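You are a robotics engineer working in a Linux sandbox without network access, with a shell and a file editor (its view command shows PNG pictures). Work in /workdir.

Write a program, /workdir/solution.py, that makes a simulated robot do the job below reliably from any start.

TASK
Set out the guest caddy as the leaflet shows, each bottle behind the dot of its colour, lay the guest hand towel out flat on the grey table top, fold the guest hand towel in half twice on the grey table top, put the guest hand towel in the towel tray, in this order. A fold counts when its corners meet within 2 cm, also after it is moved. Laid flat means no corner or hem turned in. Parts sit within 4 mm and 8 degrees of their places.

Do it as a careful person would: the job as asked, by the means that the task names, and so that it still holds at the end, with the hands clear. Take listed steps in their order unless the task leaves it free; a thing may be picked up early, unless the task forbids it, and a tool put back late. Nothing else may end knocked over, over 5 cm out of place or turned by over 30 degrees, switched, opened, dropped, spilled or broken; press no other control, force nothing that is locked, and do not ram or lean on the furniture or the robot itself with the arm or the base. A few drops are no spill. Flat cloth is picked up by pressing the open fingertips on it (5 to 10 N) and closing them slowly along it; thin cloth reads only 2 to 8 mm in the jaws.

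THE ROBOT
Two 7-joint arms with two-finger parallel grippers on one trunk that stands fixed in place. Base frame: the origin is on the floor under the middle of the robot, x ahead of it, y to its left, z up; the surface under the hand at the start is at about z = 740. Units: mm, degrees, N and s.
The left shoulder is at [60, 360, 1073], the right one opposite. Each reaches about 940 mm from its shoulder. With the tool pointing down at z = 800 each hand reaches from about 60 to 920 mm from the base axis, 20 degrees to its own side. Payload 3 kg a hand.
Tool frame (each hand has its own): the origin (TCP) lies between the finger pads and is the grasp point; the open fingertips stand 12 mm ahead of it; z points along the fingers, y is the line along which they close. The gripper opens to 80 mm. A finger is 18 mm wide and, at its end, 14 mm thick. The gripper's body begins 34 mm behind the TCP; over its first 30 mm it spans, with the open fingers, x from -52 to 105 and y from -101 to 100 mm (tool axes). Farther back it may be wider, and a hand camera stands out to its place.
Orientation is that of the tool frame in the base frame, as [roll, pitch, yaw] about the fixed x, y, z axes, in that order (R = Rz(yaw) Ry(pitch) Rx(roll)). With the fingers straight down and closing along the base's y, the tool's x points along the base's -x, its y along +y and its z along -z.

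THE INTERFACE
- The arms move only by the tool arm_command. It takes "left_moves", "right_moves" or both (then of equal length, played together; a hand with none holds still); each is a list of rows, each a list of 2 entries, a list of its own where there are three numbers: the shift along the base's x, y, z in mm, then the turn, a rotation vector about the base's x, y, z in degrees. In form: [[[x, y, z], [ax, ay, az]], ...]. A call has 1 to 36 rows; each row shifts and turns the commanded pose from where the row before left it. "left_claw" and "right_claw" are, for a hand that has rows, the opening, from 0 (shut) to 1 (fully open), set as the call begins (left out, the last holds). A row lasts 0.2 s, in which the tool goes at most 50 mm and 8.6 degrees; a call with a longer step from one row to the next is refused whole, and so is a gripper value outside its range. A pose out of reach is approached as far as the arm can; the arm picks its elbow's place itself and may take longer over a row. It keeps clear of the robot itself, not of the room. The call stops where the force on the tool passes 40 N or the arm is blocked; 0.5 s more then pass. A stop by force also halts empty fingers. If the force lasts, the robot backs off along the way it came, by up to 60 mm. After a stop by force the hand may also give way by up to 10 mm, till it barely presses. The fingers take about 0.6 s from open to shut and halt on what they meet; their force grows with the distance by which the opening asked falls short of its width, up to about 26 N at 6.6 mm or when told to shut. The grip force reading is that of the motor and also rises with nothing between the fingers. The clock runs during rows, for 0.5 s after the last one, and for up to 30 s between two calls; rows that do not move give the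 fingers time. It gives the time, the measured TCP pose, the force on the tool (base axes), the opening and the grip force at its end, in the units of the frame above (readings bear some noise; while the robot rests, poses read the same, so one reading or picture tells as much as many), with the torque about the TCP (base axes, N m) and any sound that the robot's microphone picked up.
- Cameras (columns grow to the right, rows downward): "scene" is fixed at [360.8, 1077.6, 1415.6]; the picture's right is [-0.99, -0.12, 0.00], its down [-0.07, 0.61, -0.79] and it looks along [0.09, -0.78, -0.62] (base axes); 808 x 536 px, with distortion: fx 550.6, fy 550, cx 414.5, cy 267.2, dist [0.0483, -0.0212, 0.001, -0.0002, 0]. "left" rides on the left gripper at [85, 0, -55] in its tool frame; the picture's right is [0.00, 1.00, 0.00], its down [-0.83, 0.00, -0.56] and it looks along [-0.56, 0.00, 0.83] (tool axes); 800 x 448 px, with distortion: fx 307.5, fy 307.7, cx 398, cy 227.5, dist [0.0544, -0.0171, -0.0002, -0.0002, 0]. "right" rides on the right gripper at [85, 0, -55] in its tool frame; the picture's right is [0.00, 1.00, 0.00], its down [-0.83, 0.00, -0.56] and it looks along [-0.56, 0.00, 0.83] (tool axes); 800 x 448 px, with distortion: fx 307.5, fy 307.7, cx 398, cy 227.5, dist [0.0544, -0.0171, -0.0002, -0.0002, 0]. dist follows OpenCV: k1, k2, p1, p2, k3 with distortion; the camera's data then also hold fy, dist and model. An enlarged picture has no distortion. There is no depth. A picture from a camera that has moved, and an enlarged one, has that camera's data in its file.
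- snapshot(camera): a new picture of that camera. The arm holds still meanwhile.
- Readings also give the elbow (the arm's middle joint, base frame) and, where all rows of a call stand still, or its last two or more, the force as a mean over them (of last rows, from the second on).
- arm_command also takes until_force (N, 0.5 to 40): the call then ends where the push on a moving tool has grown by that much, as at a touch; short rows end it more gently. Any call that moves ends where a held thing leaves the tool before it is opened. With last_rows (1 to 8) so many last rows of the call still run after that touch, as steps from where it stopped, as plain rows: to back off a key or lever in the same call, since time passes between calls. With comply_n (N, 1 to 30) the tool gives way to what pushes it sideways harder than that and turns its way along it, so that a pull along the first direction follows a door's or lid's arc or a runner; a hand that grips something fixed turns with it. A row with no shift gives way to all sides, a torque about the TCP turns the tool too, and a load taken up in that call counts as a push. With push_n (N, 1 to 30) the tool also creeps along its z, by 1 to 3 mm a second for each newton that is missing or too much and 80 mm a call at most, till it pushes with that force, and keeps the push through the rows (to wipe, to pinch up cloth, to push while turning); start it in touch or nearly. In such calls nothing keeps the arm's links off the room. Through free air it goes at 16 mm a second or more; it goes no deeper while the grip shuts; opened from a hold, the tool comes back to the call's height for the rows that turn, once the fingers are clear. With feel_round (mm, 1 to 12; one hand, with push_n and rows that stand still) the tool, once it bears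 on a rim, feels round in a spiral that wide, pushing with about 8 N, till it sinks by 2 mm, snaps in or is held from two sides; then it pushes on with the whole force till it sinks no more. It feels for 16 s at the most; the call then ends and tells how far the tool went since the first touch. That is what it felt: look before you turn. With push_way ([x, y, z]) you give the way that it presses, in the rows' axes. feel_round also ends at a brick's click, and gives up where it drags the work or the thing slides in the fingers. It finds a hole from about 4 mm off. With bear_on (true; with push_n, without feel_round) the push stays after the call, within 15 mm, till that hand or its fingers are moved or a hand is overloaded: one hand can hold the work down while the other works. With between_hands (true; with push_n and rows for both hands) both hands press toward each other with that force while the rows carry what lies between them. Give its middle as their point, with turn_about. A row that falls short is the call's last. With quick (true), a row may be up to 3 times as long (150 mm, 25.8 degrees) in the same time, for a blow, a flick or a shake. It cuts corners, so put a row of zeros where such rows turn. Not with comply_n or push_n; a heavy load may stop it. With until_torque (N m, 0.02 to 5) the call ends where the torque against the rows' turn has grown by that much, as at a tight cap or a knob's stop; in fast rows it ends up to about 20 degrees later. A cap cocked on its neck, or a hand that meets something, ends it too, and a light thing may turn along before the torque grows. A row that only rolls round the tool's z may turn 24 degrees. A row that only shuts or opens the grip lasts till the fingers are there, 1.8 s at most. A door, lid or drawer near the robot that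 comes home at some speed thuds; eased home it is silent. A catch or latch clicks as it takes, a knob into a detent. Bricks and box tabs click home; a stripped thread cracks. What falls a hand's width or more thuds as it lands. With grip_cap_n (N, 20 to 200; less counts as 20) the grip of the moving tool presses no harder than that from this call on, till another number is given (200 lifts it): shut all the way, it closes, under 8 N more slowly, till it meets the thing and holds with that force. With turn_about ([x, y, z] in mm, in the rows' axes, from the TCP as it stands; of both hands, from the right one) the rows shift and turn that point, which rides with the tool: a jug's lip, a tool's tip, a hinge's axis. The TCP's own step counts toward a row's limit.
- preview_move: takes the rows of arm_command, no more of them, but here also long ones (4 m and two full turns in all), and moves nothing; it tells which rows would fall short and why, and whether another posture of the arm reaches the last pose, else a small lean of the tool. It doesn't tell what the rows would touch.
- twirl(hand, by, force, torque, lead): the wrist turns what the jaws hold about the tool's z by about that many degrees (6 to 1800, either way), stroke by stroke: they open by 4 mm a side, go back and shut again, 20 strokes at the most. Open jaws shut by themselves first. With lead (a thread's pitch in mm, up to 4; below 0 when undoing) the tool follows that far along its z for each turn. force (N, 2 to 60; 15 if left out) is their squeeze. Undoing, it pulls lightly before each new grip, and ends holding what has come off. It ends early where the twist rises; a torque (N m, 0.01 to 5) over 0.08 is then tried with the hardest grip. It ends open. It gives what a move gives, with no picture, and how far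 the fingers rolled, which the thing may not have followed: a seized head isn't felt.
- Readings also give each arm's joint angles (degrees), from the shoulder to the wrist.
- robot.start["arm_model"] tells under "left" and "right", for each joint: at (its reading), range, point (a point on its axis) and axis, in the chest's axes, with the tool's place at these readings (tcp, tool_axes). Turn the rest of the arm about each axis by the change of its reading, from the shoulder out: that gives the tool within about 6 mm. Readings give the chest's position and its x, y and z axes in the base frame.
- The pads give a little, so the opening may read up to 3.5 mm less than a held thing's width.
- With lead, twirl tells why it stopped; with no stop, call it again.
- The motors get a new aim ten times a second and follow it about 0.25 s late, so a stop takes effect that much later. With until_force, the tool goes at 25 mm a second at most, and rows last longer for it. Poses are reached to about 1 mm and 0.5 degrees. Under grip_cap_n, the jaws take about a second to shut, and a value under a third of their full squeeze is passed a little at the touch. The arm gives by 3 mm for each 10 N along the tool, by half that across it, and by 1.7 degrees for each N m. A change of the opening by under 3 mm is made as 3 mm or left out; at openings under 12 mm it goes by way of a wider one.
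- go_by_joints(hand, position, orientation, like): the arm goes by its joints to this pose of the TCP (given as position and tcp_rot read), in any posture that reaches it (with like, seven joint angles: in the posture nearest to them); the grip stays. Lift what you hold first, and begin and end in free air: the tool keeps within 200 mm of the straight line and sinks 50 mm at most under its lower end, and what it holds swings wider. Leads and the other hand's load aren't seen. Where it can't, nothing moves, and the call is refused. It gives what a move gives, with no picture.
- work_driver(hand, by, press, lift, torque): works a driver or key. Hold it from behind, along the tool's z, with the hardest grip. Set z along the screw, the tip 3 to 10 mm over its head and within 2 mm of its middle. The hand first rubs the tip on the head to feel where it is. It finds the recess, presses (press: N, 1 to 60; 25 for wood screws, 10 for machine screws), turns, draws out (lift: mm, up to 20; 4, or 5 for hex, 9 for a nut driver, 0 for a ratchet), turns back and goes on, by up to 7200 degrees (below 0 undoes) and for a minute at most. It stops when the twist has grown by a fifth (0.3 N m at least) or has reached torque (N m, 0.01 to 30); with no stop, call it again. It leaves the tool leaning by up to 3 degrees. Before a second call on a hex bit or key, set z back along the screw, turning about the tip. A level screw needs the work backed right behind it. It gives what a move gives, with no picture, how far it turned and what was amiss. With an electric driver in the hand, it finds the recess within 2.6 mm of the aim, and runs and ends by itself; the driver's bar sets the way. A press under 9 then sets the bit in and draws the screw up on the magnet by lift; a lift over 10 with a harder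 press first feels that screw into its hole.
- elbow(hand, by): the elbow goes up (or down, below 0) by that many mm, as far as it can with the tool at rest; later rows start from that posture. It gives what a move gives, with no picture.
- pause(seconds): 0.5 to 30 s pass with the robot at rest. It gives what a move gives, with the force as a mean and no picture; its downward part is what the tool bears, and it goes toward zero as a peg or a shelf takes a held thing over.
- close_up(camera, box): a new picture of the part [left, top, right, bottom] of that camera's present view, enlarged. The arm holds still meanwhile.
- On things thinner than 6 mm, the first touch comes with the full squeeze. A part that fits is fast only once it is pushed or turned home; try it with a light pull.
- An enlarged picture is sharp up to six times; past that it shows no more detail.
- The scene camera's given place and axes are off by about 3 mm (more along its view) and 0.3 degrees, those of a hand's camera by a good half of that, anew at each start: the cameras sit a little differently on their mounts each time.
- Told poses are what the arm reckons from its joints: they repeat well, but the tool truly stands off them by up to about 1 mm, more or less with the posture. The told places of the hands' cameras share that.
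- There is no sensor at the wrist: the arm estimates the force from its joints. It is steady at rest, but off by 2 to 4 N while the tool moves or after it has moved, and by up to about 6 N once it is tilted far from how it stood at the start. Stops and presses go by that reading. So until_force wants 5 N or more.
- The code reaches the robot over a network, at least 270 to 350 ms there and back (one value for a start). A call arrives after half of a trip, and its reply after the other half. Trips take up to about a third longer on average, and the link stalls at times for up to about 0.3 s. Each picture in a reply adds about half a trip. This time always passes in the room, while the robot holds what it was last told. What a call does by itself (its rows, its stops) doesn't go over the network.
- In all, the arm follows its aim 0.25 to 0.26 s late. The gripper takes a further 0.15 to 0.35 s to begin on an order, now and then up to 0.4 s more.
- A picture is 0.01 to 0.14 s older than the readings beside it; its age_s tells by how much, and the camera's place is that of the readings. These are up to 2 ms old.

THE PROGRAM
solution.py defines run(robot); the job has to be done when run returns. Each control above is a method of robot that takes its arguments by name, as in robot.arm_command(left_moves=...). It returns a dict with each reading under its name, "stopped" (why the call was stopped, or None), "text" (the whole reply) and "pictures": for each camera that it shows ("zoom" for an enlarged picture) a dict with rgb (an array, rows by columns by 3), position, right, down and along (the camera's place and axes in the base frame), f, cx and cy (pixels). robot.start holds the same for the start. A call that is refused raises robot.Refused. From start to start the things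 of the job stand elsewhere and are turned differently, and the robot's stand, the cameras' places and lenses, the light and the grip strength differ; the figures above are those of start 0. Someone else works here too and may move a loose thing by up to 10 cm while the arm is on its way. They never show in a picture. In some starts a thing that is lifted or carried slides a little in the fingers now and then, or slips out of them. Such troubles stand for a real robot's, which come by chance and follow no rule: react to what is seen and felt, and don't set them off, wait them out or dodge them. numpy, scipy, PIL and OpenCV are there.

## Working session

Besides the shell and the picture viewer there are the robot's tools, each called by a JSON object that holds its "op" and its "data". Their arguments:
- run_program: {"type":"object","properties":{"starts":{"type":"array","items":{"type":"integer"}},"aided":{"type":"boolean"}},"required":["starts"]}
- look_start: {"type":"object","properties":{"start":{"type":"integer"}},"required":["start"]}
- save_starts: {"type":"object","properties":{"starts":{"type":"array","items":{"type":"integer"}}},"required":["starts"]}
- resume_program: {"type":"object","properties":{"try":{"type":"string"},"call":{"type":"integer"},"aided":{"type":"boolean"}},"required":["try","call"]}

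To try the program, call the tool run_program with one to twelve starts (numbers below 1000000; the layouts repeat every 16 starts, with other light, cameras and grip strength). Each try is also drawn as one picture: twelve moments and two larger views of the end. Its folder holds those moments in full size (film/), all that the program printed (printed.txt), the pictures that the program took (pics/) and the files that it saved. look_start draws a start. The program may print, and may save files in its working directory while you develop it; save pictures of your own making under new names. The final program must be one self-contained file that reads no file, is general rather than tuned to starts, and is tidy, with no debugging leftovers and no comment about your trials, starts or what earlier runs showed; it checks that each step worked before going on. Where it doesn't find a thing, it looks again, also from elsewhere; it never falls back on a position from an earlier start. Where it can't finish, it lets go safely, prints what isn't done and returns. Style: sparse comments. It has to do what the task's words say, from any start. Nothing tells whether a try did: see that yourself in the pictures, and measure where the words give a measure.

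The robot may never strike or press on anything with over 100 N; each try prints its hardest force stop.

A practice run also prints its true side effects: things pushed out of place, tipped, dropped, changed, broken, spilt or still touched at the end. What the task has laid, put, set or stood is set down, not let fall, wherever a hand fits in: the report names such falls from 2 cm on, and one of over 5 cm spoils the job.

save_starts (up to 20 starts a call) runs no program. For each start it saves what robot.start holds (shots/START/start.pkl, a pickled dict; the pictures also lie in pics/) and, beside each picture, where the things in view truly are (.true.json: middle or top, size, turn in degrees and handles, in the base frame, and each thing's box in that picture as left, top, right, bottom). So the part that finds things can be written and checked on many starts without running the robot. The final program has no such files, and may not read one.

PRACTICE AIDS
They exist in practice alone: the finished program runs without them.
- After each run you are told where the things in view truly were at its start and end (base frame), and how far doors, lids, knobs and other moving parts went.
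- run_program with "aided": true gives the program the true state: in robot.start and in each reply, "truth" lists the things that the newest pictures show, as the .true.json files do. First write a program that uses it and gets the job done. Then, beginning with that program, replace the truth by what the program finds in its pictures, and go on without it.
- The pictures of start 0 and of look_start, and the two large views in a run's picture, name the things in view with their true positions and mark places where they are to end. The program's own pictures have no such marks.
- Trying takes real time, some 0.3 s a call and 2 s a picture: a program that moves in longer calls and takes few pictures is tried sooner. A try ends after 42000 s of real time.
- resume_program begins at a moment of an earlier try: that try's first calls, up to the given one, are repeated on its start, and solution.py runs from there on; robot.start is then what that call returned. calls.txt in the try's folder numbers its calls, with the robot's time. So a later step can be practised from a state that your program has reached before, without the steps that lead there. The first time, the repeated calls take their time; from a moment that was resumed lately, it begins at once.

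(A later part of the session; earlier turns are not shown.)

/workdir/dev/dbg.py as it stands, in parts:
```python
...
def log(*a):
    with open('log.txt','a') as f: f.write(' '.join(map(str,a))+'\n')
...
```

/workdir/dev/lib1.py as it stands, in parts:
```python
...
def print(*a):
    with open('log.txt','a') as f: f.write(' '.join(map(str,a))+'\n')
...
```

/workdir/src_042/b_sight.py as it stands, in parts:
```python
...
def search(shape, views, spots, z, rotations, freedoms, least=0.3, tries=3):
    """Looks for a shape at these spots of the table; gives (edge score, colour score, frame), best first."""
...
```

```bash
cd /workdir; cat > dev/reg43.py <<'E'
import re,glob,ast
import numpy as np
R=[];TR=[]
for f in sorted(glob.glob('runs/0[34]*_start*/log.txt')):
    e=None;last=None
    for l in open(f):
        if 'ERR1' in l:
            m=re.findall(r'\[[-\d, ]*\]',l)
            e=[ast.literal_eval(x) for x in m[:2]] if len(m)>1 else None; last=None
        if 'INSP' in l:
            m=re.search(r'INSP (\w+) (\[.*?\]|None) (\[\[.*?\]\])',l)
            if not m: continue
            S=np.array(ast.literal_eval(m.group(3))); meas=ast.literal_eval(m.group(2))
            if m.group(1)=='table':
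                if e and len(e[0])==3 and np.abs(S[:,:2]).max()<45: R.append((f[5:17],*e[0][:2],*e[1][:2],*S[:,:2].ravel()))
                e=None; last=S
            elif last is not None:
                if np.abs(S[:,:2]).max()<45: TR.append((*last[:,:2].ravel(),*S[:,:2].ravel(),*(meas or (np.nan,)*2)))
                last=None
names=[r[0] for r in R]; A=np.array([r[1:] for r in R],float); print(len(A),sorted(set(n[:3] for n in names)))
X=np.c_[np.ones(len(A)),A[:,:4]]
for n,y in (('x34',A[:,6]-A[:,8]),('s34',A[:,7]-A[:,9]),('x4',A[:,8]),('s4',A[:,9])):
    c=np.linalg.lstsq(X,y,rcond=None)[0]; print(n,c.round(2),'sd',(y-X@c).std().round(1),'raw',y.mean().round(1),y.std().round(1))
    X2=X[:,:4]; c=np.linalg.lstsq(X2,y,rcond=None)[0]; print('  ',c.round(2),(y-X2@c).std().round(1))
T=np.array(TR,float); print(len(T)); D=T[:,6:12]-T[:,:6]; print('shift',D.mean(0).round(1),D.std(0).round(1)); print(np.c_[T[:,:12]].astype(int)); print(np.corrcoef(D.T).round(1))
E
python dev/reg43.py
```

```text
65 ['030', '031', '034', '037', '038', '040', '041', '042', '043']
x34 [ 2.99  0.15  0.58  0.71 -0.3 ] sd 9.4 raw 7.4 12.0
   [1.59 0.23 0.32 0.65] 9.5
s34 [17.49  0.61  0.37 -0.21 -0.15] sd 5.9 raw 16.3 7.7
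   [16.79  0.65  0.24 -0.24] 5.9
x4 [-3.73  0.18 -0.64 -0.54  0.31] sd 6.5 raw -8.2 8.1
   [-2.27  0.1  -0.37 -0.47] 6.6
s4 [-2.71 -0.33  0.81  0.29 -0.46] sd 7.3 raw 0.2 8.1
   [-4.85 -0.2   0.41  0.2 ] 7.5
45
shift [ 2.4 -1.3  5.  -2.7  5.6 -4.7] [6.8 3.6 8.7 4.5 9.2 6.2]
[[ -1  11   8  17   7  -1  -2   7  15   6  14 -14]
 [ -2   9  -3   6   3 -10   2   7   2  14   2  -8]
 [ -2   8   1  21  -1   9   5   4  10  15   8   0]
 [ -4   9   1  23  -4   8   3  10   8  18   4   3]
 [-10   6   0  13   6  -1   3   1  14   4  19  -7]
 [  3  11   8  25   8   8  -4   9  10  18   9   0]
 [  2  11   6  12   8  -2  -3  10  13   7  11 -13]
 [ -2  13   3  21  -3   6  -5  12  -2  18  -2   1]
 [ -2  13  -9  27  -4  12  -2   9  -6  24  -8  12]
 [ -7   4 -12   9  10   7   4   3  -2  10  16 -13]
 [  3   2  -4  18   6   3   6  -6  -3  14   9  -9]
 [  1   5  -8   9  10 -11   3   1  -8   9  11 -19]
 [  9  -3  19  12   4 -17   6   4   6  18   3 -17]
 [ 25  -6  21  11  11 -25  35  -8  29   4  12 -30]
 [-15  34 -15  45  -4  37  -2  30   0  37  14  29]
 [ -3  23  15 -46  20 -51   7  31 -11 -35  -4 -42]
 [ -8  20 -24  23 -13  21   5  14  -2  21   9  10]
 [ 29  21  29   9  -1   8  27  23  33   9   1   8]
 [-18  46 -28  40 -16  40 -16  42 -19  42  -3  29]
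 [-14  21 -25  15 -19  18  -6  16  -9  10   1   7]
 [-15  45 -25  36 -15  37 -20  43 -21  34  -8  32]
 [ -7  13   5  14 -14  10 -13  15   5   9 -27   8]
 [-15  14  -7   3  -5  -2  -1   9  16  -5  10 -11]
 [-13   7   0   9  -3  -6   2   7  18   2  15 -14]
 [ -7  13   1  27 -26  17  -3  13  10  22 -14  21]
 [ -1   6   1  15 -18  -3   0  10  -1  15 -18  -5]
 [  1   6   0  17  -3  -6   1  10   3  21 -15   8]
 [  0   6  -9  12  -3  -3  -1  -1  -6  14   2  -8]
 [  2   3   0  15  -4  -8   3  -2  -4  14  -5  -3]
 [  0   7   6  13  -2 -11   3   3  19   6  19 -20]
 [ -2  10  -5  21 -20   2   2  14  -4  22  -6   1]
 [ -3  12   4  13   0  -4 -12  12   2  11   5  -8]
 [ -2  12  -3  16  -4  -1   8   6  10   6  12 -13]
 [ -6  18   9  20   5  13 -13  22   3  20   4  12]
 [ -1   7  -8  16  -6   4  -6  12  -8  16  -7   3]
 [ -1  11 -10  19  -2   5  -5  10  -7  15   7  -3]
 [ -9  11  -9  15  -8   1  -5  11  -9  15  -2  -2]
 [ -8  10  -9  17  -8   1   6   8   6  10   5  -9]
 [ -2   9  11  14   2  -1  -5   6  10  11   8  -4]
 [ -3  11  -2  12  -6   0  -1  11  11   9   8  -7]
 [ -5  11 -10  17 -12   2   0   7  -1  11  -5  -4]
 [ -6  15  -1   3  -6  -2 -11  16   9  -2   6  -6]
 [  1   9  -9  23  -1   5  -1   7  -9  22   7  -3]
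 [ -1  10  -1  19  -2   0   6   7   4  18 -10   5]
 [ -6  12  -2   6  -9  -2 -17  12   0   0  -9  -2]]
[[ 1.  -0.3  0.5 -0.2  0.4 -0.3]
 [-0.3  1.  -0.6  0.5 -0.5  0.5]
 [ 0.5 -0.6  1.  -0.6  0.8 -0.5]
 [-0.2  0.5 -0.6  1.  -0.6  0.5]
 [ 0.4 -0.5  0.8 -0.6  1.  -0.7]
 [-0.3  0.5 -0.5  0.5 -0.7  1. ]]
```

```bash
cd /workdir; wc -l src/*.py; cat src/g_towel.py
```

```text
   315 src/a_base.py
   316 src/b_sight.py
   202 src/c_things.py
   146 src/d_bench.py
   438 src/e_caddy.py
   137 src/f_outline.py
   773 src/g_towel.py
    29 src/h_main.py
  2356 total


# ---------------------------------------------------------------- holding cloth

# The inner finger pins the cloth so deep from its edge. The outer one pushes the edge up against it, and by its height
# over the table takes that many of the layers. What ends up in the jaws falls flat again when they open.
Pinch = namedtuple("Pinch", "layers taken depth gap inner outer from_side in_jaws")
SINGLE = Pinch(1, 1, 34, 41, 3.6, 1.0, 18, 35)
DOUBLE = Pinch(2, 2, 56, 62, 7.2, 0.3, 15, 49)
PACKET = Pinch(4, 4, 66, 73, 14.4, -0.5, 0, 49)
TOP_LAYER = Pinch(2, 1, 48, 55, 9.0, 9.7, 28, 40)
TOP_CORNER = Pinch(4, 1, 44, 50, 18.4, 19.6, 20, 40)
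TOP_HALF = Pinch(4, 2, 60, 67, 18.0, 14.5, 55, 49)
ARM_GIVE = 1.8
AHEAD = vec(1, 0)


def together(*steps):
    return {hand: [step[hand] for step in steps] for hand in steps[0]}


def raised(poses, z):
    return {hand: moved(pose, z=z) for hand, pose in poses.items()}


def tips_of(pose):
    return carry(frame_of(pose), (0, 0, FINGERTIP))


def wrist_gap(poses):
    wrists, tips = (np.subtract(*[carry(frame_of(pose), (0, 0, z)) for pose in poses.values()]) for z in (-207, 0))
    return min(norm(wrists) - 30 * abs(tips[0]) / norm(tips), norm(tips) + 110)


def elbow_room(poses):
    """0 where two hands have room beside each other, infinite where they would meet."""
    gap = wrist_gap(poses) if len(poses) > 1 else math.inf
    return max(0, 256 - gap) if gap > 205 else math.inf


def eased(poses, line=None):
    """The same fingertips, with the hands leaning as far as their reach needs: along the line, if one is given."""
    choices = []
    for hand, pose in poses.items():
        tips, best = tips_of(pose), []
        sideways = left_of(way(pose[3]))
        for toward in (sideways, way(azimuth(hand, tips))) if line is None else (line,):
            options = [(angle, tips_at(tips[:2], tips[2], pose[3], pose[4:] + angle * toward)) for angle in range(-68, 69, 4)]
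            best.append(min(((min(strain(hand, p), 100 + abs(stretch(hand, p) - 450)) + 0.35 * abs(angle)
                              + 20 * max(0, TABLE + 12 - p[2] - (PALM @ axes(p)[2]).min()), p)
                             for angle, p in options), key=cost_of))
        choices.append(best)
    options = [(sum(cost for cost, _ in choice), dict(zip(poses, (pose for _, pose in choice))))
               for choice in itertools.product(*choices)]
    return min(options, key=lambda option: option[0] + min(elbow_room(option[1]), 200))[1]


def deeper(pinch, misses):
    more = min(4 * misses, 8, 80 - pinch.gap)
    return pinch._replace(depth=pinch.depth + more, gap=pinch.gap + more, in_jaws=pinch.in_jaws + 0.7 * more)


def facing(corners):
    """For each hand, the way along the hem toward the other."""
    return {hand: unit(corners[OTHER[hand]] - corners[hand]) for hand in corners}


def across(corners, toward):
    normal = left_of(facing(corners)["left"])
    return normal * np.sign(normal @ toward)


def midway(corners):
    return np.mean(list(corners.values()), 0)


def on_hem(hand, spot, along, inward, z, pitch=0.0, roll=0.0):
    """Fingers astride a line along the hem, with the camera outward."""
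    return tips_at(spot, z, easy_yaw(hand, spot, heading(along)), pitch * along + roll * inward)


def slope_of(pinch):
    return (pinch.inner - pinch.outer) / (pinch.gap + 14)


def pinching(hand, corner, along, inward, pinch, pitch):
    spot = corner + pinch.from_side * along + (pinch.depth - pinch.gap / 2) * inward
    z = TABLE + 0.3 + pinch.inner - slope_of(pinch) * pinch.gap / 2 + 0.157 * abs(pitch)
    return on_hem(hand, spot, along, inward, z, pitch, math.degrees(slope_of(pinch)))


def inward_of(pose, pinch):
    closing = left_of(way(pose[3]))
    return closing * np.sign(closing @ pose[4:] * slope_of(pinch))


def respaced(corners, span):
    """Corners so far apart; of two that lie one behind the other, the far one stays."""
    along, excess = facing(corners), norm(np.subtract(*corners.values())) - span
    return {hand: corner + along[hand] * excess * (1 + along[hand][0]) / 2 for hand, corner in corners.items()}


def abreast(hands, half, middle, z, onward=AHEAD):
    """Poses that hold a hem so high, square to the way onward."""
    return eased({hand: tips_at(middle + half * SIDE[hand] * left_of(onward), TABLE + z, heading(onward) - 90 * SIDE[hand])
                  for hand in hands})


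def swing(start, goal):
    """Steps from one hold to another in which the hands turn round their middle, and rise early."""
    ends = [{hand: tips_of(pose) for hand, pose in poses.items()} for poses in (start, goal)]
    steps = []
    for share in (0.25, 0.5, 0.75):
        step, middle = {}, np.average([midway(end) for end in ends], 0, (1 - share, share))
        for hand in start:
            first, last = (end[hand][:2] - midway(end)[:2] for end in ends)
            angle = heading(last) + (1 - share) * wrap(heading(first) - heading(last))
            xy = middle[:2] + np.interp(share, (0, 1), (norm(first), norm(last))) * way(angle)
            z = np.interp(math.sqrt(share), (0, 1), [end[hand][2] for end in ends])
            step[hand] = tips_at(xy, z, np.interp(share, (0, 1), (start[hand][3], goal[hand][3])))
        steps.append(eased(step))
    return steps + [goal]


def trailing(hands, half, origin, onward, length, spare=0):
    """Steps from where the towel hangs free to where its held hem lies at the origin, and the rest onward from it.
    The free end lands nearer by the spare length, which piles up under the hands."""
    path = np.array([(length + 44, length + 14)] * 5 + [(length + 4, length - 16), (0.815 * length, 0.85 * length),
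                                                         (0.45 * length, 0.44 * length), (60, 48), (SINGLE.in_jaws, 10)])
    if spare:
        path = np.maximum(path - (spare, 0), (75, 45))
    return [abreast(hands, half, origin + far * onward, z, onward) for far, z in path]


def clear_of(blocks, poses):
    """The same poses, raised as far as the hands need."""
    return next((higher for higher in (raised(poses, z) for z in range(0, 160, 12))
                 if all(crowding(pose, 30, blocks) < math.inf for pose in higher.values())), raised(poses, 160))


def level_quad(near, depth):
    return near + np.array([(depth, -0.5), (depth, 0.5), (0, 0.5), (0, -0.5)]) * (1, WIDTH)


# ---------------------------------------------------------------- the towel

Stroke = namedtuple("Stroke", "cost starts targets pitches picks drops")
FOLDED_LENGTH, FOLDED_WIDTH = 207.0, 153.0
SHAPES = ((LENGTH, WIDTH, 16), (FOLDED_LENGTH, WIDTH, 24), (FOLDED_LENGTH, FOLDED_WIDTH, 36))
TRAY_FLOOR, TRAY_ROOM = TABLE + 6, vec(138, 103)
# In the second fold the upper layer takes the shorter way round, so the first one sets it a little aside.
SET_ASIDE = 11.0
MEET, PATIENCE = 20.0, 1450.0


class Towel:
    def __init__(self, bench):
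        self.bench, self.arms, self.eyes = bench, bench.arms, bench.eyes
        self.note(bench.caddy[:2, 3] + (-70, 380))
        self.near = self.far = self.sideways = None
        self.misses = self.slides = self.idle = self.crosswise = 0
        self.hint, self.shunned = ([], 0), []
        self.least_area, self.set_aside, self.apart = 0.977, 0.0, {}

    def note(self, where, layers=1, hem_end=0.0):
        """Notes how the towel has been left."""
        self.where, self.layers, self.hem_end = where, layers, hem_end
        self.upper_hem, self.tries, self.lift = None, 0, 0.0

    # ---- seeing

    def look(self, layers=1):
        """The whole outline, from above."""
        best = None
        for distance, shift in ((560, 0), (560, 0), (620, 0), (620, 250), (620, -250)):
            view = self.bench.look_at(self.where + (-15, shift), distance - 50 * layers)
            self.bench.spot_tray([view])
            outline = Outline(view, layers)
            if outline.area:
                best, self.where = outline, outline.middle
                if outline.seen.mean() > (0.995 if distance < 600 else 0.9):
                    break
        if best is None:
            raise GiveUp("the towel isn't found")
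        return best

    def sight(self, corners, outward, layers, within):
        """Each hand's camera finds its corner anew; None if one doesn't."""
        along, found = facing(corners), {}
        for hand, corner in corners.items():
            outline = Outline(self.eyes.look(hand), layers)
            found[hand] = outline.square_corner(corner, heading(outward - along[hand]), within)
        return None if any(corner is None for corner in found.values()) else found

    # ---- planning

    def stroke(self, starts, targets, pinch, blocks):
        """The best lean of each hand along the hem for taking these corners to those."""
        onward, rated = unit(midway(targets) - midway(starts)), {}
        for hand in HANDS:
            along, ahead, rated[hand] = facing(starts)[hand], facing(targets)[hand], []
            for pitch in range(-30, 31, 6):
                poses = [pinching(hand, starts[hand], along, across(starts, onward), pinch, pitch),
                         on_hem(hand, targets[hand] + pinch.from_side * ahead - pinch.in_jaws * onward, ahead, onward,
                                TABLE + 6 + 12 * pinch.taken, pitch)]
                cost = sum(strain(hand, pose) for pose in poses) + 0.3 * abs(pitch) + 0.4 * max(0, 24 * along[0] - pitch) * (along[0] > 0.7)
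                if cost < math.inf:
                    rated[hand].append((cost + sum(crowding(moved(pose, z=2), pinch.gap, blocks) for pose in poses), pitch, *poses))
        options = [Stroke(math.inf, starts, targets, None, None, None)]
        for pair in itertools.product(*rated.values()):
            costs, pitches, picks, drops = (dict(zip(HANDS, values)) for values in zip(*pair))
            options.append(Stroke(sum(costs.values()) + elbow_room(picks), starts, targets, pitches, picks, drops))
        return min(options, key=cost_of)

    def first_strokes(self, quad, far, blocks):
        targets = {hand: far + (0, WIDTH / 2 * SIDE[hand]) for hand in HANDS}
        return [self.stroke({"left": quad[2], "right": quad[3]}, targets, SINGLE, blocks)]

    def second_strokes(self, quad, sideways, blocks):
        order = (0, 1) if sideways > 0 else (1, 0)
        return sorted((self.stroke(*({far: quad[a], OTHER[far]: quad[3 - a]} for a in order), DOUBLE, blocks)
                       for far in HANDS), key=cost_of)

    def choose_site(self):
        """Where the near hem is to lie when the towel is spread, where the far one when it is folded,
        and toward which side the second fold goes."""
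        blocks, edge, rated = self.bench.blocks(), self.bench.edge, []
        area = lattice((0, LENGTH), (-WIDTH / 2, WIDTH / 2), step=12)
        area = area[np.abs((area - (LENGTH / 2, 0)) / (LENGTH, WIDTH)).max(1) > 0.49]
        for near in lattice((edge + 12, edge + 132), self.bench.caddy[1, 3] + (270, 550), step=8):
            clear = np.array([block.beside(area + near).min() for block in blocks])
            folded = min(norm(near + (9, 135 * SIDE[hand]) - SHOULDER[hand][:2]) for hand in HANDS)
            far = max(norm(near + (LENGTH, 135 * SIDE[hand]) - SHOULDER[hand][:2]) for hand in HANDS)
            rated.append((np.sum((40 - clear).clip(0) ** 2) / 16 + max(0, edge + 34 - near[0]) ** 2 / 8
                          + max(0, 325 - folded) ** 2 / 25 + max(0, far - 790) ** 2 / 400
                          + sum(4 * max(0, 24 - norm(near - old)) for old in self.shunned), near))
        for _, self.near in sorted(rated, key=cost_of)[:40]:
            if self.first_strokes(level_quad(self.near, LENGTH), self.near + (280, 0), blocks)[0].cost < math.inf:
                break
        rated = []
        for shift in lattice((200, 320), (-40, 40), step=40):
            far = self.near + shift
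            clear = min(block.beside(area * (0.6, 1) + far - (FOLDED_LENGTH + 20, 0)).min() for block in blocks)
            cost = (self.first_strokes(level_quad(self.near, LENGTH), far, blocks)[0].cost + max(0, 45 - clear) ** 2 / 12
                    + 0.3 * abs(shift[1]) + 0.03 * abs(far[0] - 580))
            half = level_quad(far - (FOLDED_LENGTH, 0), FOLDED_LENGTH)
            rated += [(cost + stroke.cost - 4 * sideways, far, sideways, stroke)
                      for sideways in (1, -1) for stroke in self.second_strokes(half, sideways, blocks)]
        rated.sort(key=cost_of)
        _, self.far, self.sideways, _ = next((option for option in rated if option[0] < math.inf
                                              and self.approach(option[3].picks, option[3].drops)), rated[0])
        self.shunned.append(self.near)

    def grips(self, hand, corner, sense, pinch, blocks):
        """(cost, pose) for the ways to pinch the hem that leaves a corner anticlockwise (1) or clockwise (-1)."""
        hem, found = heading(corner.inward) - sense * corner.angle / 2, []
        side = pinch.from_side + np.clip(pinch.depth / math.tan(math.radians(min(corner.angle, 90))), 0, 16)
        for skew, pitch in itertools.product((0, -14, 16, -26, 32), range(-36, 37, 6)):
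            if pitch == -36 and found and min(map(cost_of, found)) < 15 + abs(skew):
                break
            along = way(hem - sense * skew)
            at = corner.at + (side - 0.5 * skew) * way(hem) - pinch.from_side * along
            pose = pinching(hand, at, along, sense * left_of(along), pinch, pitch)
            cost = strain(hand, pose) + 0.3 * abs(pitch) + abs(skew) if tips_of(pose)[0] > self.bench.edge + 8 else math.inf
            if cost < math.inf and (crowded := crowding(moved(pose, z=2), pinch.gap, blocks)) < 15:
                found.append((cost + crowded, pose))
        return found

    def hem_grips(self, first, second, pinch):
        """Poses of both hands for pinching the ends of a hem, the best first, then some with more room between them."""
        blocks, found = self.bench.blocks(), []
        for hand in HANDS:
            turning = wrap(heading((first.at - second.at) * SIDE[hand]) - 90)
            if abs(turning) > 135:
                continue
            untwisted = ([grip for grip in self.grips(h, *end, pinch, blocks) if abs(grip[1][3] + 90 * SIDE[h] - turning) < 120]
                         for h, end in ((hand, (first, 1)), (OTHER[hand], (second, -1))))
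            options = [(a + b + elbow_room({hand: p, OTHER[hand]: q}) + abs(turning) / 4, {hand: p, OTHER[hand]: q})
                       for (a, p), (b, q) in itertools.product(*untwisted)]
            while options:
                found.append(min(options, key=cost_of))
                options = [option for option in options if wrist_gap(option[1]) > wrist_gap(found[-1][1]) + 35]
        return [poses for cost, poses in sorted(found, key=cost_of)[:5] if cost < 170]
< truncated lines 294-537 >
...hem over the towel's middle; in the first fold the whole towel is drawn along to the far end of the site.
        It aims by the corners that it sees at the targets. Gives the stroke as it was done, if it was."""
        pinch = deeper(pinch, self.misses)
        stroke = next((s for s in strokes if s.cost < math.inf and self.hover(s.picks, s.drops)), None)
        span = stroke and self.take_hem(stroke, pinch)
        self.idle = 0 if span else self.idle + 1
        if not span:
            return None
        targets = stroke.targets
        onward = across(targets, midway(targets) - midway(stroke.starts))
        flap, low = length / 2 - pinch.in_jaws, TABLE + 6 + 12 * pinch.taken

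        def over(back, z, roll=0):
            corners, along = aim(targets, span), facing(targets)
            poses = {hand: on_hem(hand, corners[hand] + pinch.from_side * along[hand] - back * onward, along[hand],
                                  onward, z + roll / 4, stroke.pitches[hand], -roll) for hand in HANDS}
            return eased(poses, onward) if z > low + 30 else poses

        def arc(along, up, roll=0):
            return over(length / 2 - along * flap, low + up * flap, roll)

        def can_tip(roll):
            poses = arc(1, 0, roll)
            return (sum(strain(hand, pose) + crowding(pose, 50, self.bench.blocks()) for hand, pose in poses.items()) < 20
                    and self.arms.can_follow(together(poses)))

        peel = [{hand: moved(pose, 15 * onward, 40) for hand, pose in self.held(HANDS).items()}]
        peel += [over(back, TABLE + z) for back, z in ((271, 195), (211, 234), (178, 175))] if pinch.layers == 1 else [
            arc(-0.55, 0.65), arc(-0.05, 0.92)]
        for steps, within in ((peel, 70), (None, 25)):
            if not self.carry(*(steps or (arc(0.4, 0.8), arc(0.64, 0.5), arc(0.82, 0.25)))):
                return self.put_down()
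            targets = self.sight(targets, onward, pinch.layers, within) or targets
            onward = across(targets, onward)
        # A single hem is tipped forward, or it may fall back on itself.
        roll = next(filter(can_tip, (22, 15, 8) if pinch.layers == 1 else ()), 0)
        if not self.carry(arc(0.95, 0.06, roll), arc(1, 0, roll), arc(1, 0, roll), step=15):
            return self.put_down()
        self.release(HANDS, pinch.gap + 6, 0.7 * roll * onward)
        self.note(midway(targets) - length / 4 * onward, 2 * pinch.layers)
        return stroke._replace(targets=targets)

    def gauge(self, hand, target, normals, layers):
        """Along the two normals: how far the top layer's corner, and how far the outermost, lie beyond the target."""
        view = self.eyes.look(hand)
        top = top_corner(view, target, normals, layers)
        outer = Outline(view, layers).square_corner(target, heading(normals.sum(0)), 50)
        return None if top is None or outer is None else (normals @ (top - target), normals @ (outer - target))

    def allowance(self):
        """When patience is at an end, a less neat towel is put away rather than none."""
        late = self.arms.now["t"] - PATIENCE
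        return MEET if late < 0 else 1.3 * MEET if late < 300 else 2 * MEET

    def judge(self, stroke, lead):
        """From the upper hem after the first fold: how far apart corners lie, or will after the second."""
        targets, along, onward = stroke.targets, facing(stroke.targets), across(stroke.targets, AHEAD)
        normals = {hand: np.array([onward, -along[hand]]) for hand in HANDS}
        self.arms.follow(together(eased({hand: on_hem(hand, targets[hand] + (55, -22) @ normals[hand], along[hand], onward,
                                                      TABLE + 135, stroke.pitches[hand]) for hand in HANDS})), gap=80)
        seen = {hand: self.gauge(hand, targets[hand], normals[hand], 2) for hand in HANDS}
        if not all(seen.values()):
            return math.inf
        self.upper_hem = [targets[hand] + (seen[hand][1][0], seen[hand][0][1] + 6) @ normals[hand] for hand in ("right", "left")]
        staying, turning = (seen[hand][0] + (1.5, 2) for hand in (lead, OTHER[lead]))
        upper = vec(staying @ (1, 0.69) + 0.64 * turning[0] - 1, staying @ (0.36, -0.9) + 26.5)
        self.set_aside = staying[1]
        return max(norm(staying) + 3, norm(upper) - 1, norm(turning) - 2)

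    def first_fold(self, outline):
        lead = "left" if self.sideways > 0 else "right"

        def aim(targets, span):
            along, onward = facing(targets)[OTHER[lead]], across(targets, AHEAD)
            slack = max(1, norm(np.subtract(*targets.values())) - span)
            # A thin grip holds less of the hem.
            ahead = {hand: np.interp(self.arms.gap(hand), (3.1, 4.3), (7, 0)) for hand in HANDS}
            return {hand: targets[hand] + (SET_ASIDE + sense * slack / 2) * along + (ahead[hand] - short) * onward
                    for hand, sense, short in ((lead, -1, 8), (OTHER[lead], 1, 14))}

        stroke = self.turn_over(self.first_strokes(outline.quad(), self.far, self.bench.blocks()), SINGLE, LENGTH, aim)
        return 1 if stroke and self.judge(stroke, lead) < self.allowance() else 0

    def second_fold(self, outline):
        def aim(targets, span):
            # Carrying the packet will shift its upper half toward the hem end.
            return {hand: corner - (4, 3 * self.sideways) for hand, corner in respaced(targets, span - 2).items()}

        stroke = self.turn_over(self.second_strokes(outline.quad(), self.sideways, self.bench.blocks()), DOUBLE, WIDTH, aim)
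        if not stroke:
            return 1
        lowest = max(stroke.targets.values(), key=lambda corner: corner[0]) - (0, self.set_aside * self.sideways)
        self.apart["table"] = self.square_up(self.look(4), self.allowance() - 2, lowest)
        return 2 if self.apart["table"] < self.allowance() else 0

    # ---- the packet

    def in_tray(self, points):
        local = carry(np.linalg.inv(self.bench.tray), at_height(points, TABLE))[..., :2]
        return bool((np.abs(local) < TRAY_ROOM + 4).all())

    def floor(self, xy):
        return TRAY_FLOOR if self.in_tray(xy) else TABLE

    def ways_to_move(self, outline, middle, directions):
        """(cost, way, pinch, steps): the hem end is pinched, lifted till the packet hangs, and trailed down."""
        quad, blocks = outline.quad(self.hem_end), self.bench.blocks(hollow=True)
        along, under = unit(quad[1] - quad[0]), self.floor(outline.middle) - TABLE
        inward, hanging, end = left_of(along), FOLDED_LENGTH - PACKET.in_jaws, FOLDED_LENGTH / 2 - PACKET.in_jaws - 8
        aside = self.sideways * (norm(quad[1] - quad[0]) / 2 - 55)
        spot = quad[:2].mean(0) + aside * along
        for hand, sense, onward in itertools.product(HANDS, (1, -1), directions):
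            picks = [moved(pinching(hand, spot, sense * along, inward, PACKET, pitch), z=under) for pitch in range(-18, 19, 6)]
            cost, pick = min(((strain(hand, pose) + abs(pose[4:] @ along) + crowding(moved(pose, z=3), PACKET.gap, blocks), pose)
                              for pose in picks), key=cost_of)
            yaw = easy_yaw(hand, middle, pick[3] + heading(onward) - heading(-inward) + 4 * self.sideways)
            steps = [eased({hand: moved(pick, (back * hanging + 25) * inward, up * hanging + 35)})
                     for back, up in ((0.03, 0), (0.2, 0.5), (0.4, 1.2))]
            steps += [eased({hand: tips_at(middle + (aside - 14 * self.sideways) * left_of(onward) + (end - back * hanging) * onward,
                                           TRAY_FLOOR + 28 + up * hanging, yaw)}, onward)
                      for back, up in ((1.05, 1.25), (1.03, 0.88), (0.82, 0.65), (0.42, 0.3), (0.18, 0.08), (0, 0))]
            cost += sum(strain(hand, step[hand]) + 0.2 * norm(step[hand][4:]) for step in steps[3:]) / 3 + 0.05 * abs(yaw - pick[3])
            yield cost + norm(steps[-1][hand][4:]), onward, {hand: pick}, steps

    def transfer(self, outline, middle, directions):
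        """Moves the packet, to lie there with its hem end toward one of the directions."""
        ways = sorted(self.ways_to_move(outline, middle, directions), key=cost_of)
        onward, poses, steps = next((w[1:] for w in ways if w[0] < math.inf and self.hover(w[2], *w[3])), (None,) * 3)
        taken = poses and self.pinch(poses, PACKET)
        self.idle = 0 if taken else self.idle + 1
        if not taken:
            return False
        if not (self.carry(*steps[:4]) and self.arms.hold(poses, 3) and self.carry(*steps[4:])):
            return self.put_down()
        self.release(poses, 80)
        self.note(middle, 4, heading(onward))
        return True

    def open_corner(self, outline):
        """Where the packet's two open sides meet, and their normals."""
        quad = outline.quad(self.hem_end)
        onward = unit(quad[0] - quad[3] + quad[1] - quad[2])
        return quad[int(self.sideways > 0)], np.array([onward, self.sideways * left_of(onward)])

    def inspect(self, outline):
        """Where the packet's top corner lies, the way from there to the outermost, and the normals."""
        (corner, normals), rated = self.open_corner(outline), []
        for hand, yaw, slant in itertools.product(HANDS, range(0, 360, 30), (0, 12, 24)):
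            pose = looking(vec(corner - 5 * normals.sum(0), TABLE + 20), 210, easy_yaw(hand, corner, yaw), slant)
            rated.append((strain(hand, pose) + slant + 0.1 * abs(wrap(yaw - azimuth(hand, corner))), hand, pose))
        _, hand, pose = min(rated, key=cost_of)
        self.bench.park(OTHER[hand])
        self.arms.travel(hand, pose, self.bench.headroom(), gap=80)
        seen = self.gauge(hand, corner, normals, 4)
        return seen and (corner + seen[0] @ normals, (seen[1] - seen[0]) @ normals, normals)

    def take_corner(self, corner, normals, pinch):
        """Pinches the packet's long open side near this corner; gives the hand and its pose if it holds."""
        (onward, outward), rated = normals, []
        blocks, under = self.bench.blocks(hollow=True), self.floor(corner) - TABLE
        for hand, sense, pitch in itertools.product(HANDS, (1, -1), range(-24, 25, 8)):
            pose = pinching(hand, corner + (sense - 1) * pinch.from_side * onward, -sense * onward, -outward, pinch, pitch)
            pose = moved(pose, z=under)
            rated.append((strain(hand, pose) + 0.4 * abs(pitch) + crowding(moved(pose, z=2), pinch.gap, blocks, room=5), {hand: pose}))
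        poses = next((poses for cost, poses in sorted(rated, key=cost_of)[:5] if cost < math.inf and self.hover(poses)), None)
        return poses if poses and self.pinch(poses, pinch) else None

    def square_up(self, outline, wanted, lowest=None):
        """How far apart the four corners lie, if need be after a tug at the top one. The lowest can't be seen."""
        lift, tugs, overhang = 0.0, 0, 0.0
        for tries in range(4):
            seen = outline.is_rectangle(*SHAPES[2], self.hem_end) and self.inspect(outline)
            if not seen:
                return math.inf
            corner, beyond, normals = seen
            if lowest is not None and not tries:
                overhang = norm(corner + beyond - lowest) - 5
            apart = max(norm(beyond) - 1, overhang)
            useful = overhang < wanted and apart < 2 * MEET and (not tugs or apart >= self.allowance() and normals[0] @ beyond > 8)
            if apart < wanted or not useful or tugs == 2 or tries == 3:
                return apart
            poses = self.take_corner(corner, normals, TOP_CORNER._replace(outer=TOP_CORNER.outer + lift))
            single = poses and max(map(self.arms.gap, poses)) < 7.5
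            lift += 0 if single else 2.5 if poses else -2
            if single:
                tugs += 1
                (hand, pose), shift = *self.held(poses).items(), (0.7, 0.8) * (normals @ beyond) @ normals
                self.carry(*[{hand: moved(pose, share * shift, z)} for share, z in ((0, 8), (1, 8), (1, 4))], step=4)
            if poses:
                self.release(poses, TOP_CORNER.gap + 6)
            outline = self.look(4)

    def unfold(self, outline):
        """One round toward undoing the second fold, on the table."""
        self.tries += 1
        if self.in_tray(outline.middle):
            return self.transfer(outline, self.far + (-FOLDED_LENGTH / 2, self.sideways * WIDTH / 4), [AHEAD])
        (corner, normals), pinch = self.open_corner(outline), TOP_HALF._replace(outer=TOP_HALF.outer + self.lift)
        poses = self.take_corner(corner, normals, pinch)
        gap = max(map(self.arms.gap, poses)) if poses else 0
        if not 5.8 < gap < 10.7:
            self.lift += 2 if gap > 9 else -2
            return poses and self.release(poses, pinch.gap)
        (hand, pose), back, blocks = *self.held(poses).items(), -normals[1], self.bench.blocks()
        self.carry(*[clear_of(blocks, eased({hand: moved(pose, far * back, z)}))
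                     for far, z in ((10, 30), (50, 78), (110, 95), (170, 70), (205, 22), (220, 3))])
        self.note(outline.middle + 90 * back, 2, heading(normals[0]))
        room = crowding(moved(self.arms.pose(hand), 45 * back), 40, blocks) < math.inf
        self.release(poses, 40, 45 * room * back)

    def stow(self, outline):
        self.bench.find_tray()
        tray = self.bench.tray[:2]
        if not self.transfer(self.look(4), tray[:, 3], [tray[:, 0], -tray[:, 0]]):
            return 2
        outline = self.look(4)
        if not self.in_tray(outline.points):
            return 2
        self.apart["tray"] = self.square_up(outline, self.allowance())
        return 3 if self.apart["tray"] < self.allowance() else 0

    def is_flat(self, outline):
        """A corner that is turned in takes a little from the area. The limit gives way, as the cameras' scale isn't exact."""
        flat = outline.area > self.least_area
        self.least_area -= 0.005 * (not flat)
        return flat

    def advance(self, folds):
        """Takes the next step with a towel that should have so many folds; gives how many it has then, 3 once it is stowed."""
        outline = self.look(self.layers)
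        if self.idle > 3:
            self.idle = 0
            self.choose_site()
        elif outline.is_rectangle(*SHAPES[folds], self.hem_end * (folds == 2)) and (folds or self.is_flat(outline)):
            return (self.first_fold, self.second_fold, self.stow)[folds](outline)
        self.spread(outline)
        return 0

    def put_away(self):
        """Begins again whenever a fold isn't neat. True if the corners met, on the table and in the tray."""
        self.choose_site()
        folds = 0
        while folds < 3:
            if self.arms.now["t"] > PATIENCE + 500 + 70 * folds:
                raise GiveUp("the towel doesn't come out neatly folded")
            folds = self.advance(folds)
        return max(self.apart.values()) < MEET
```

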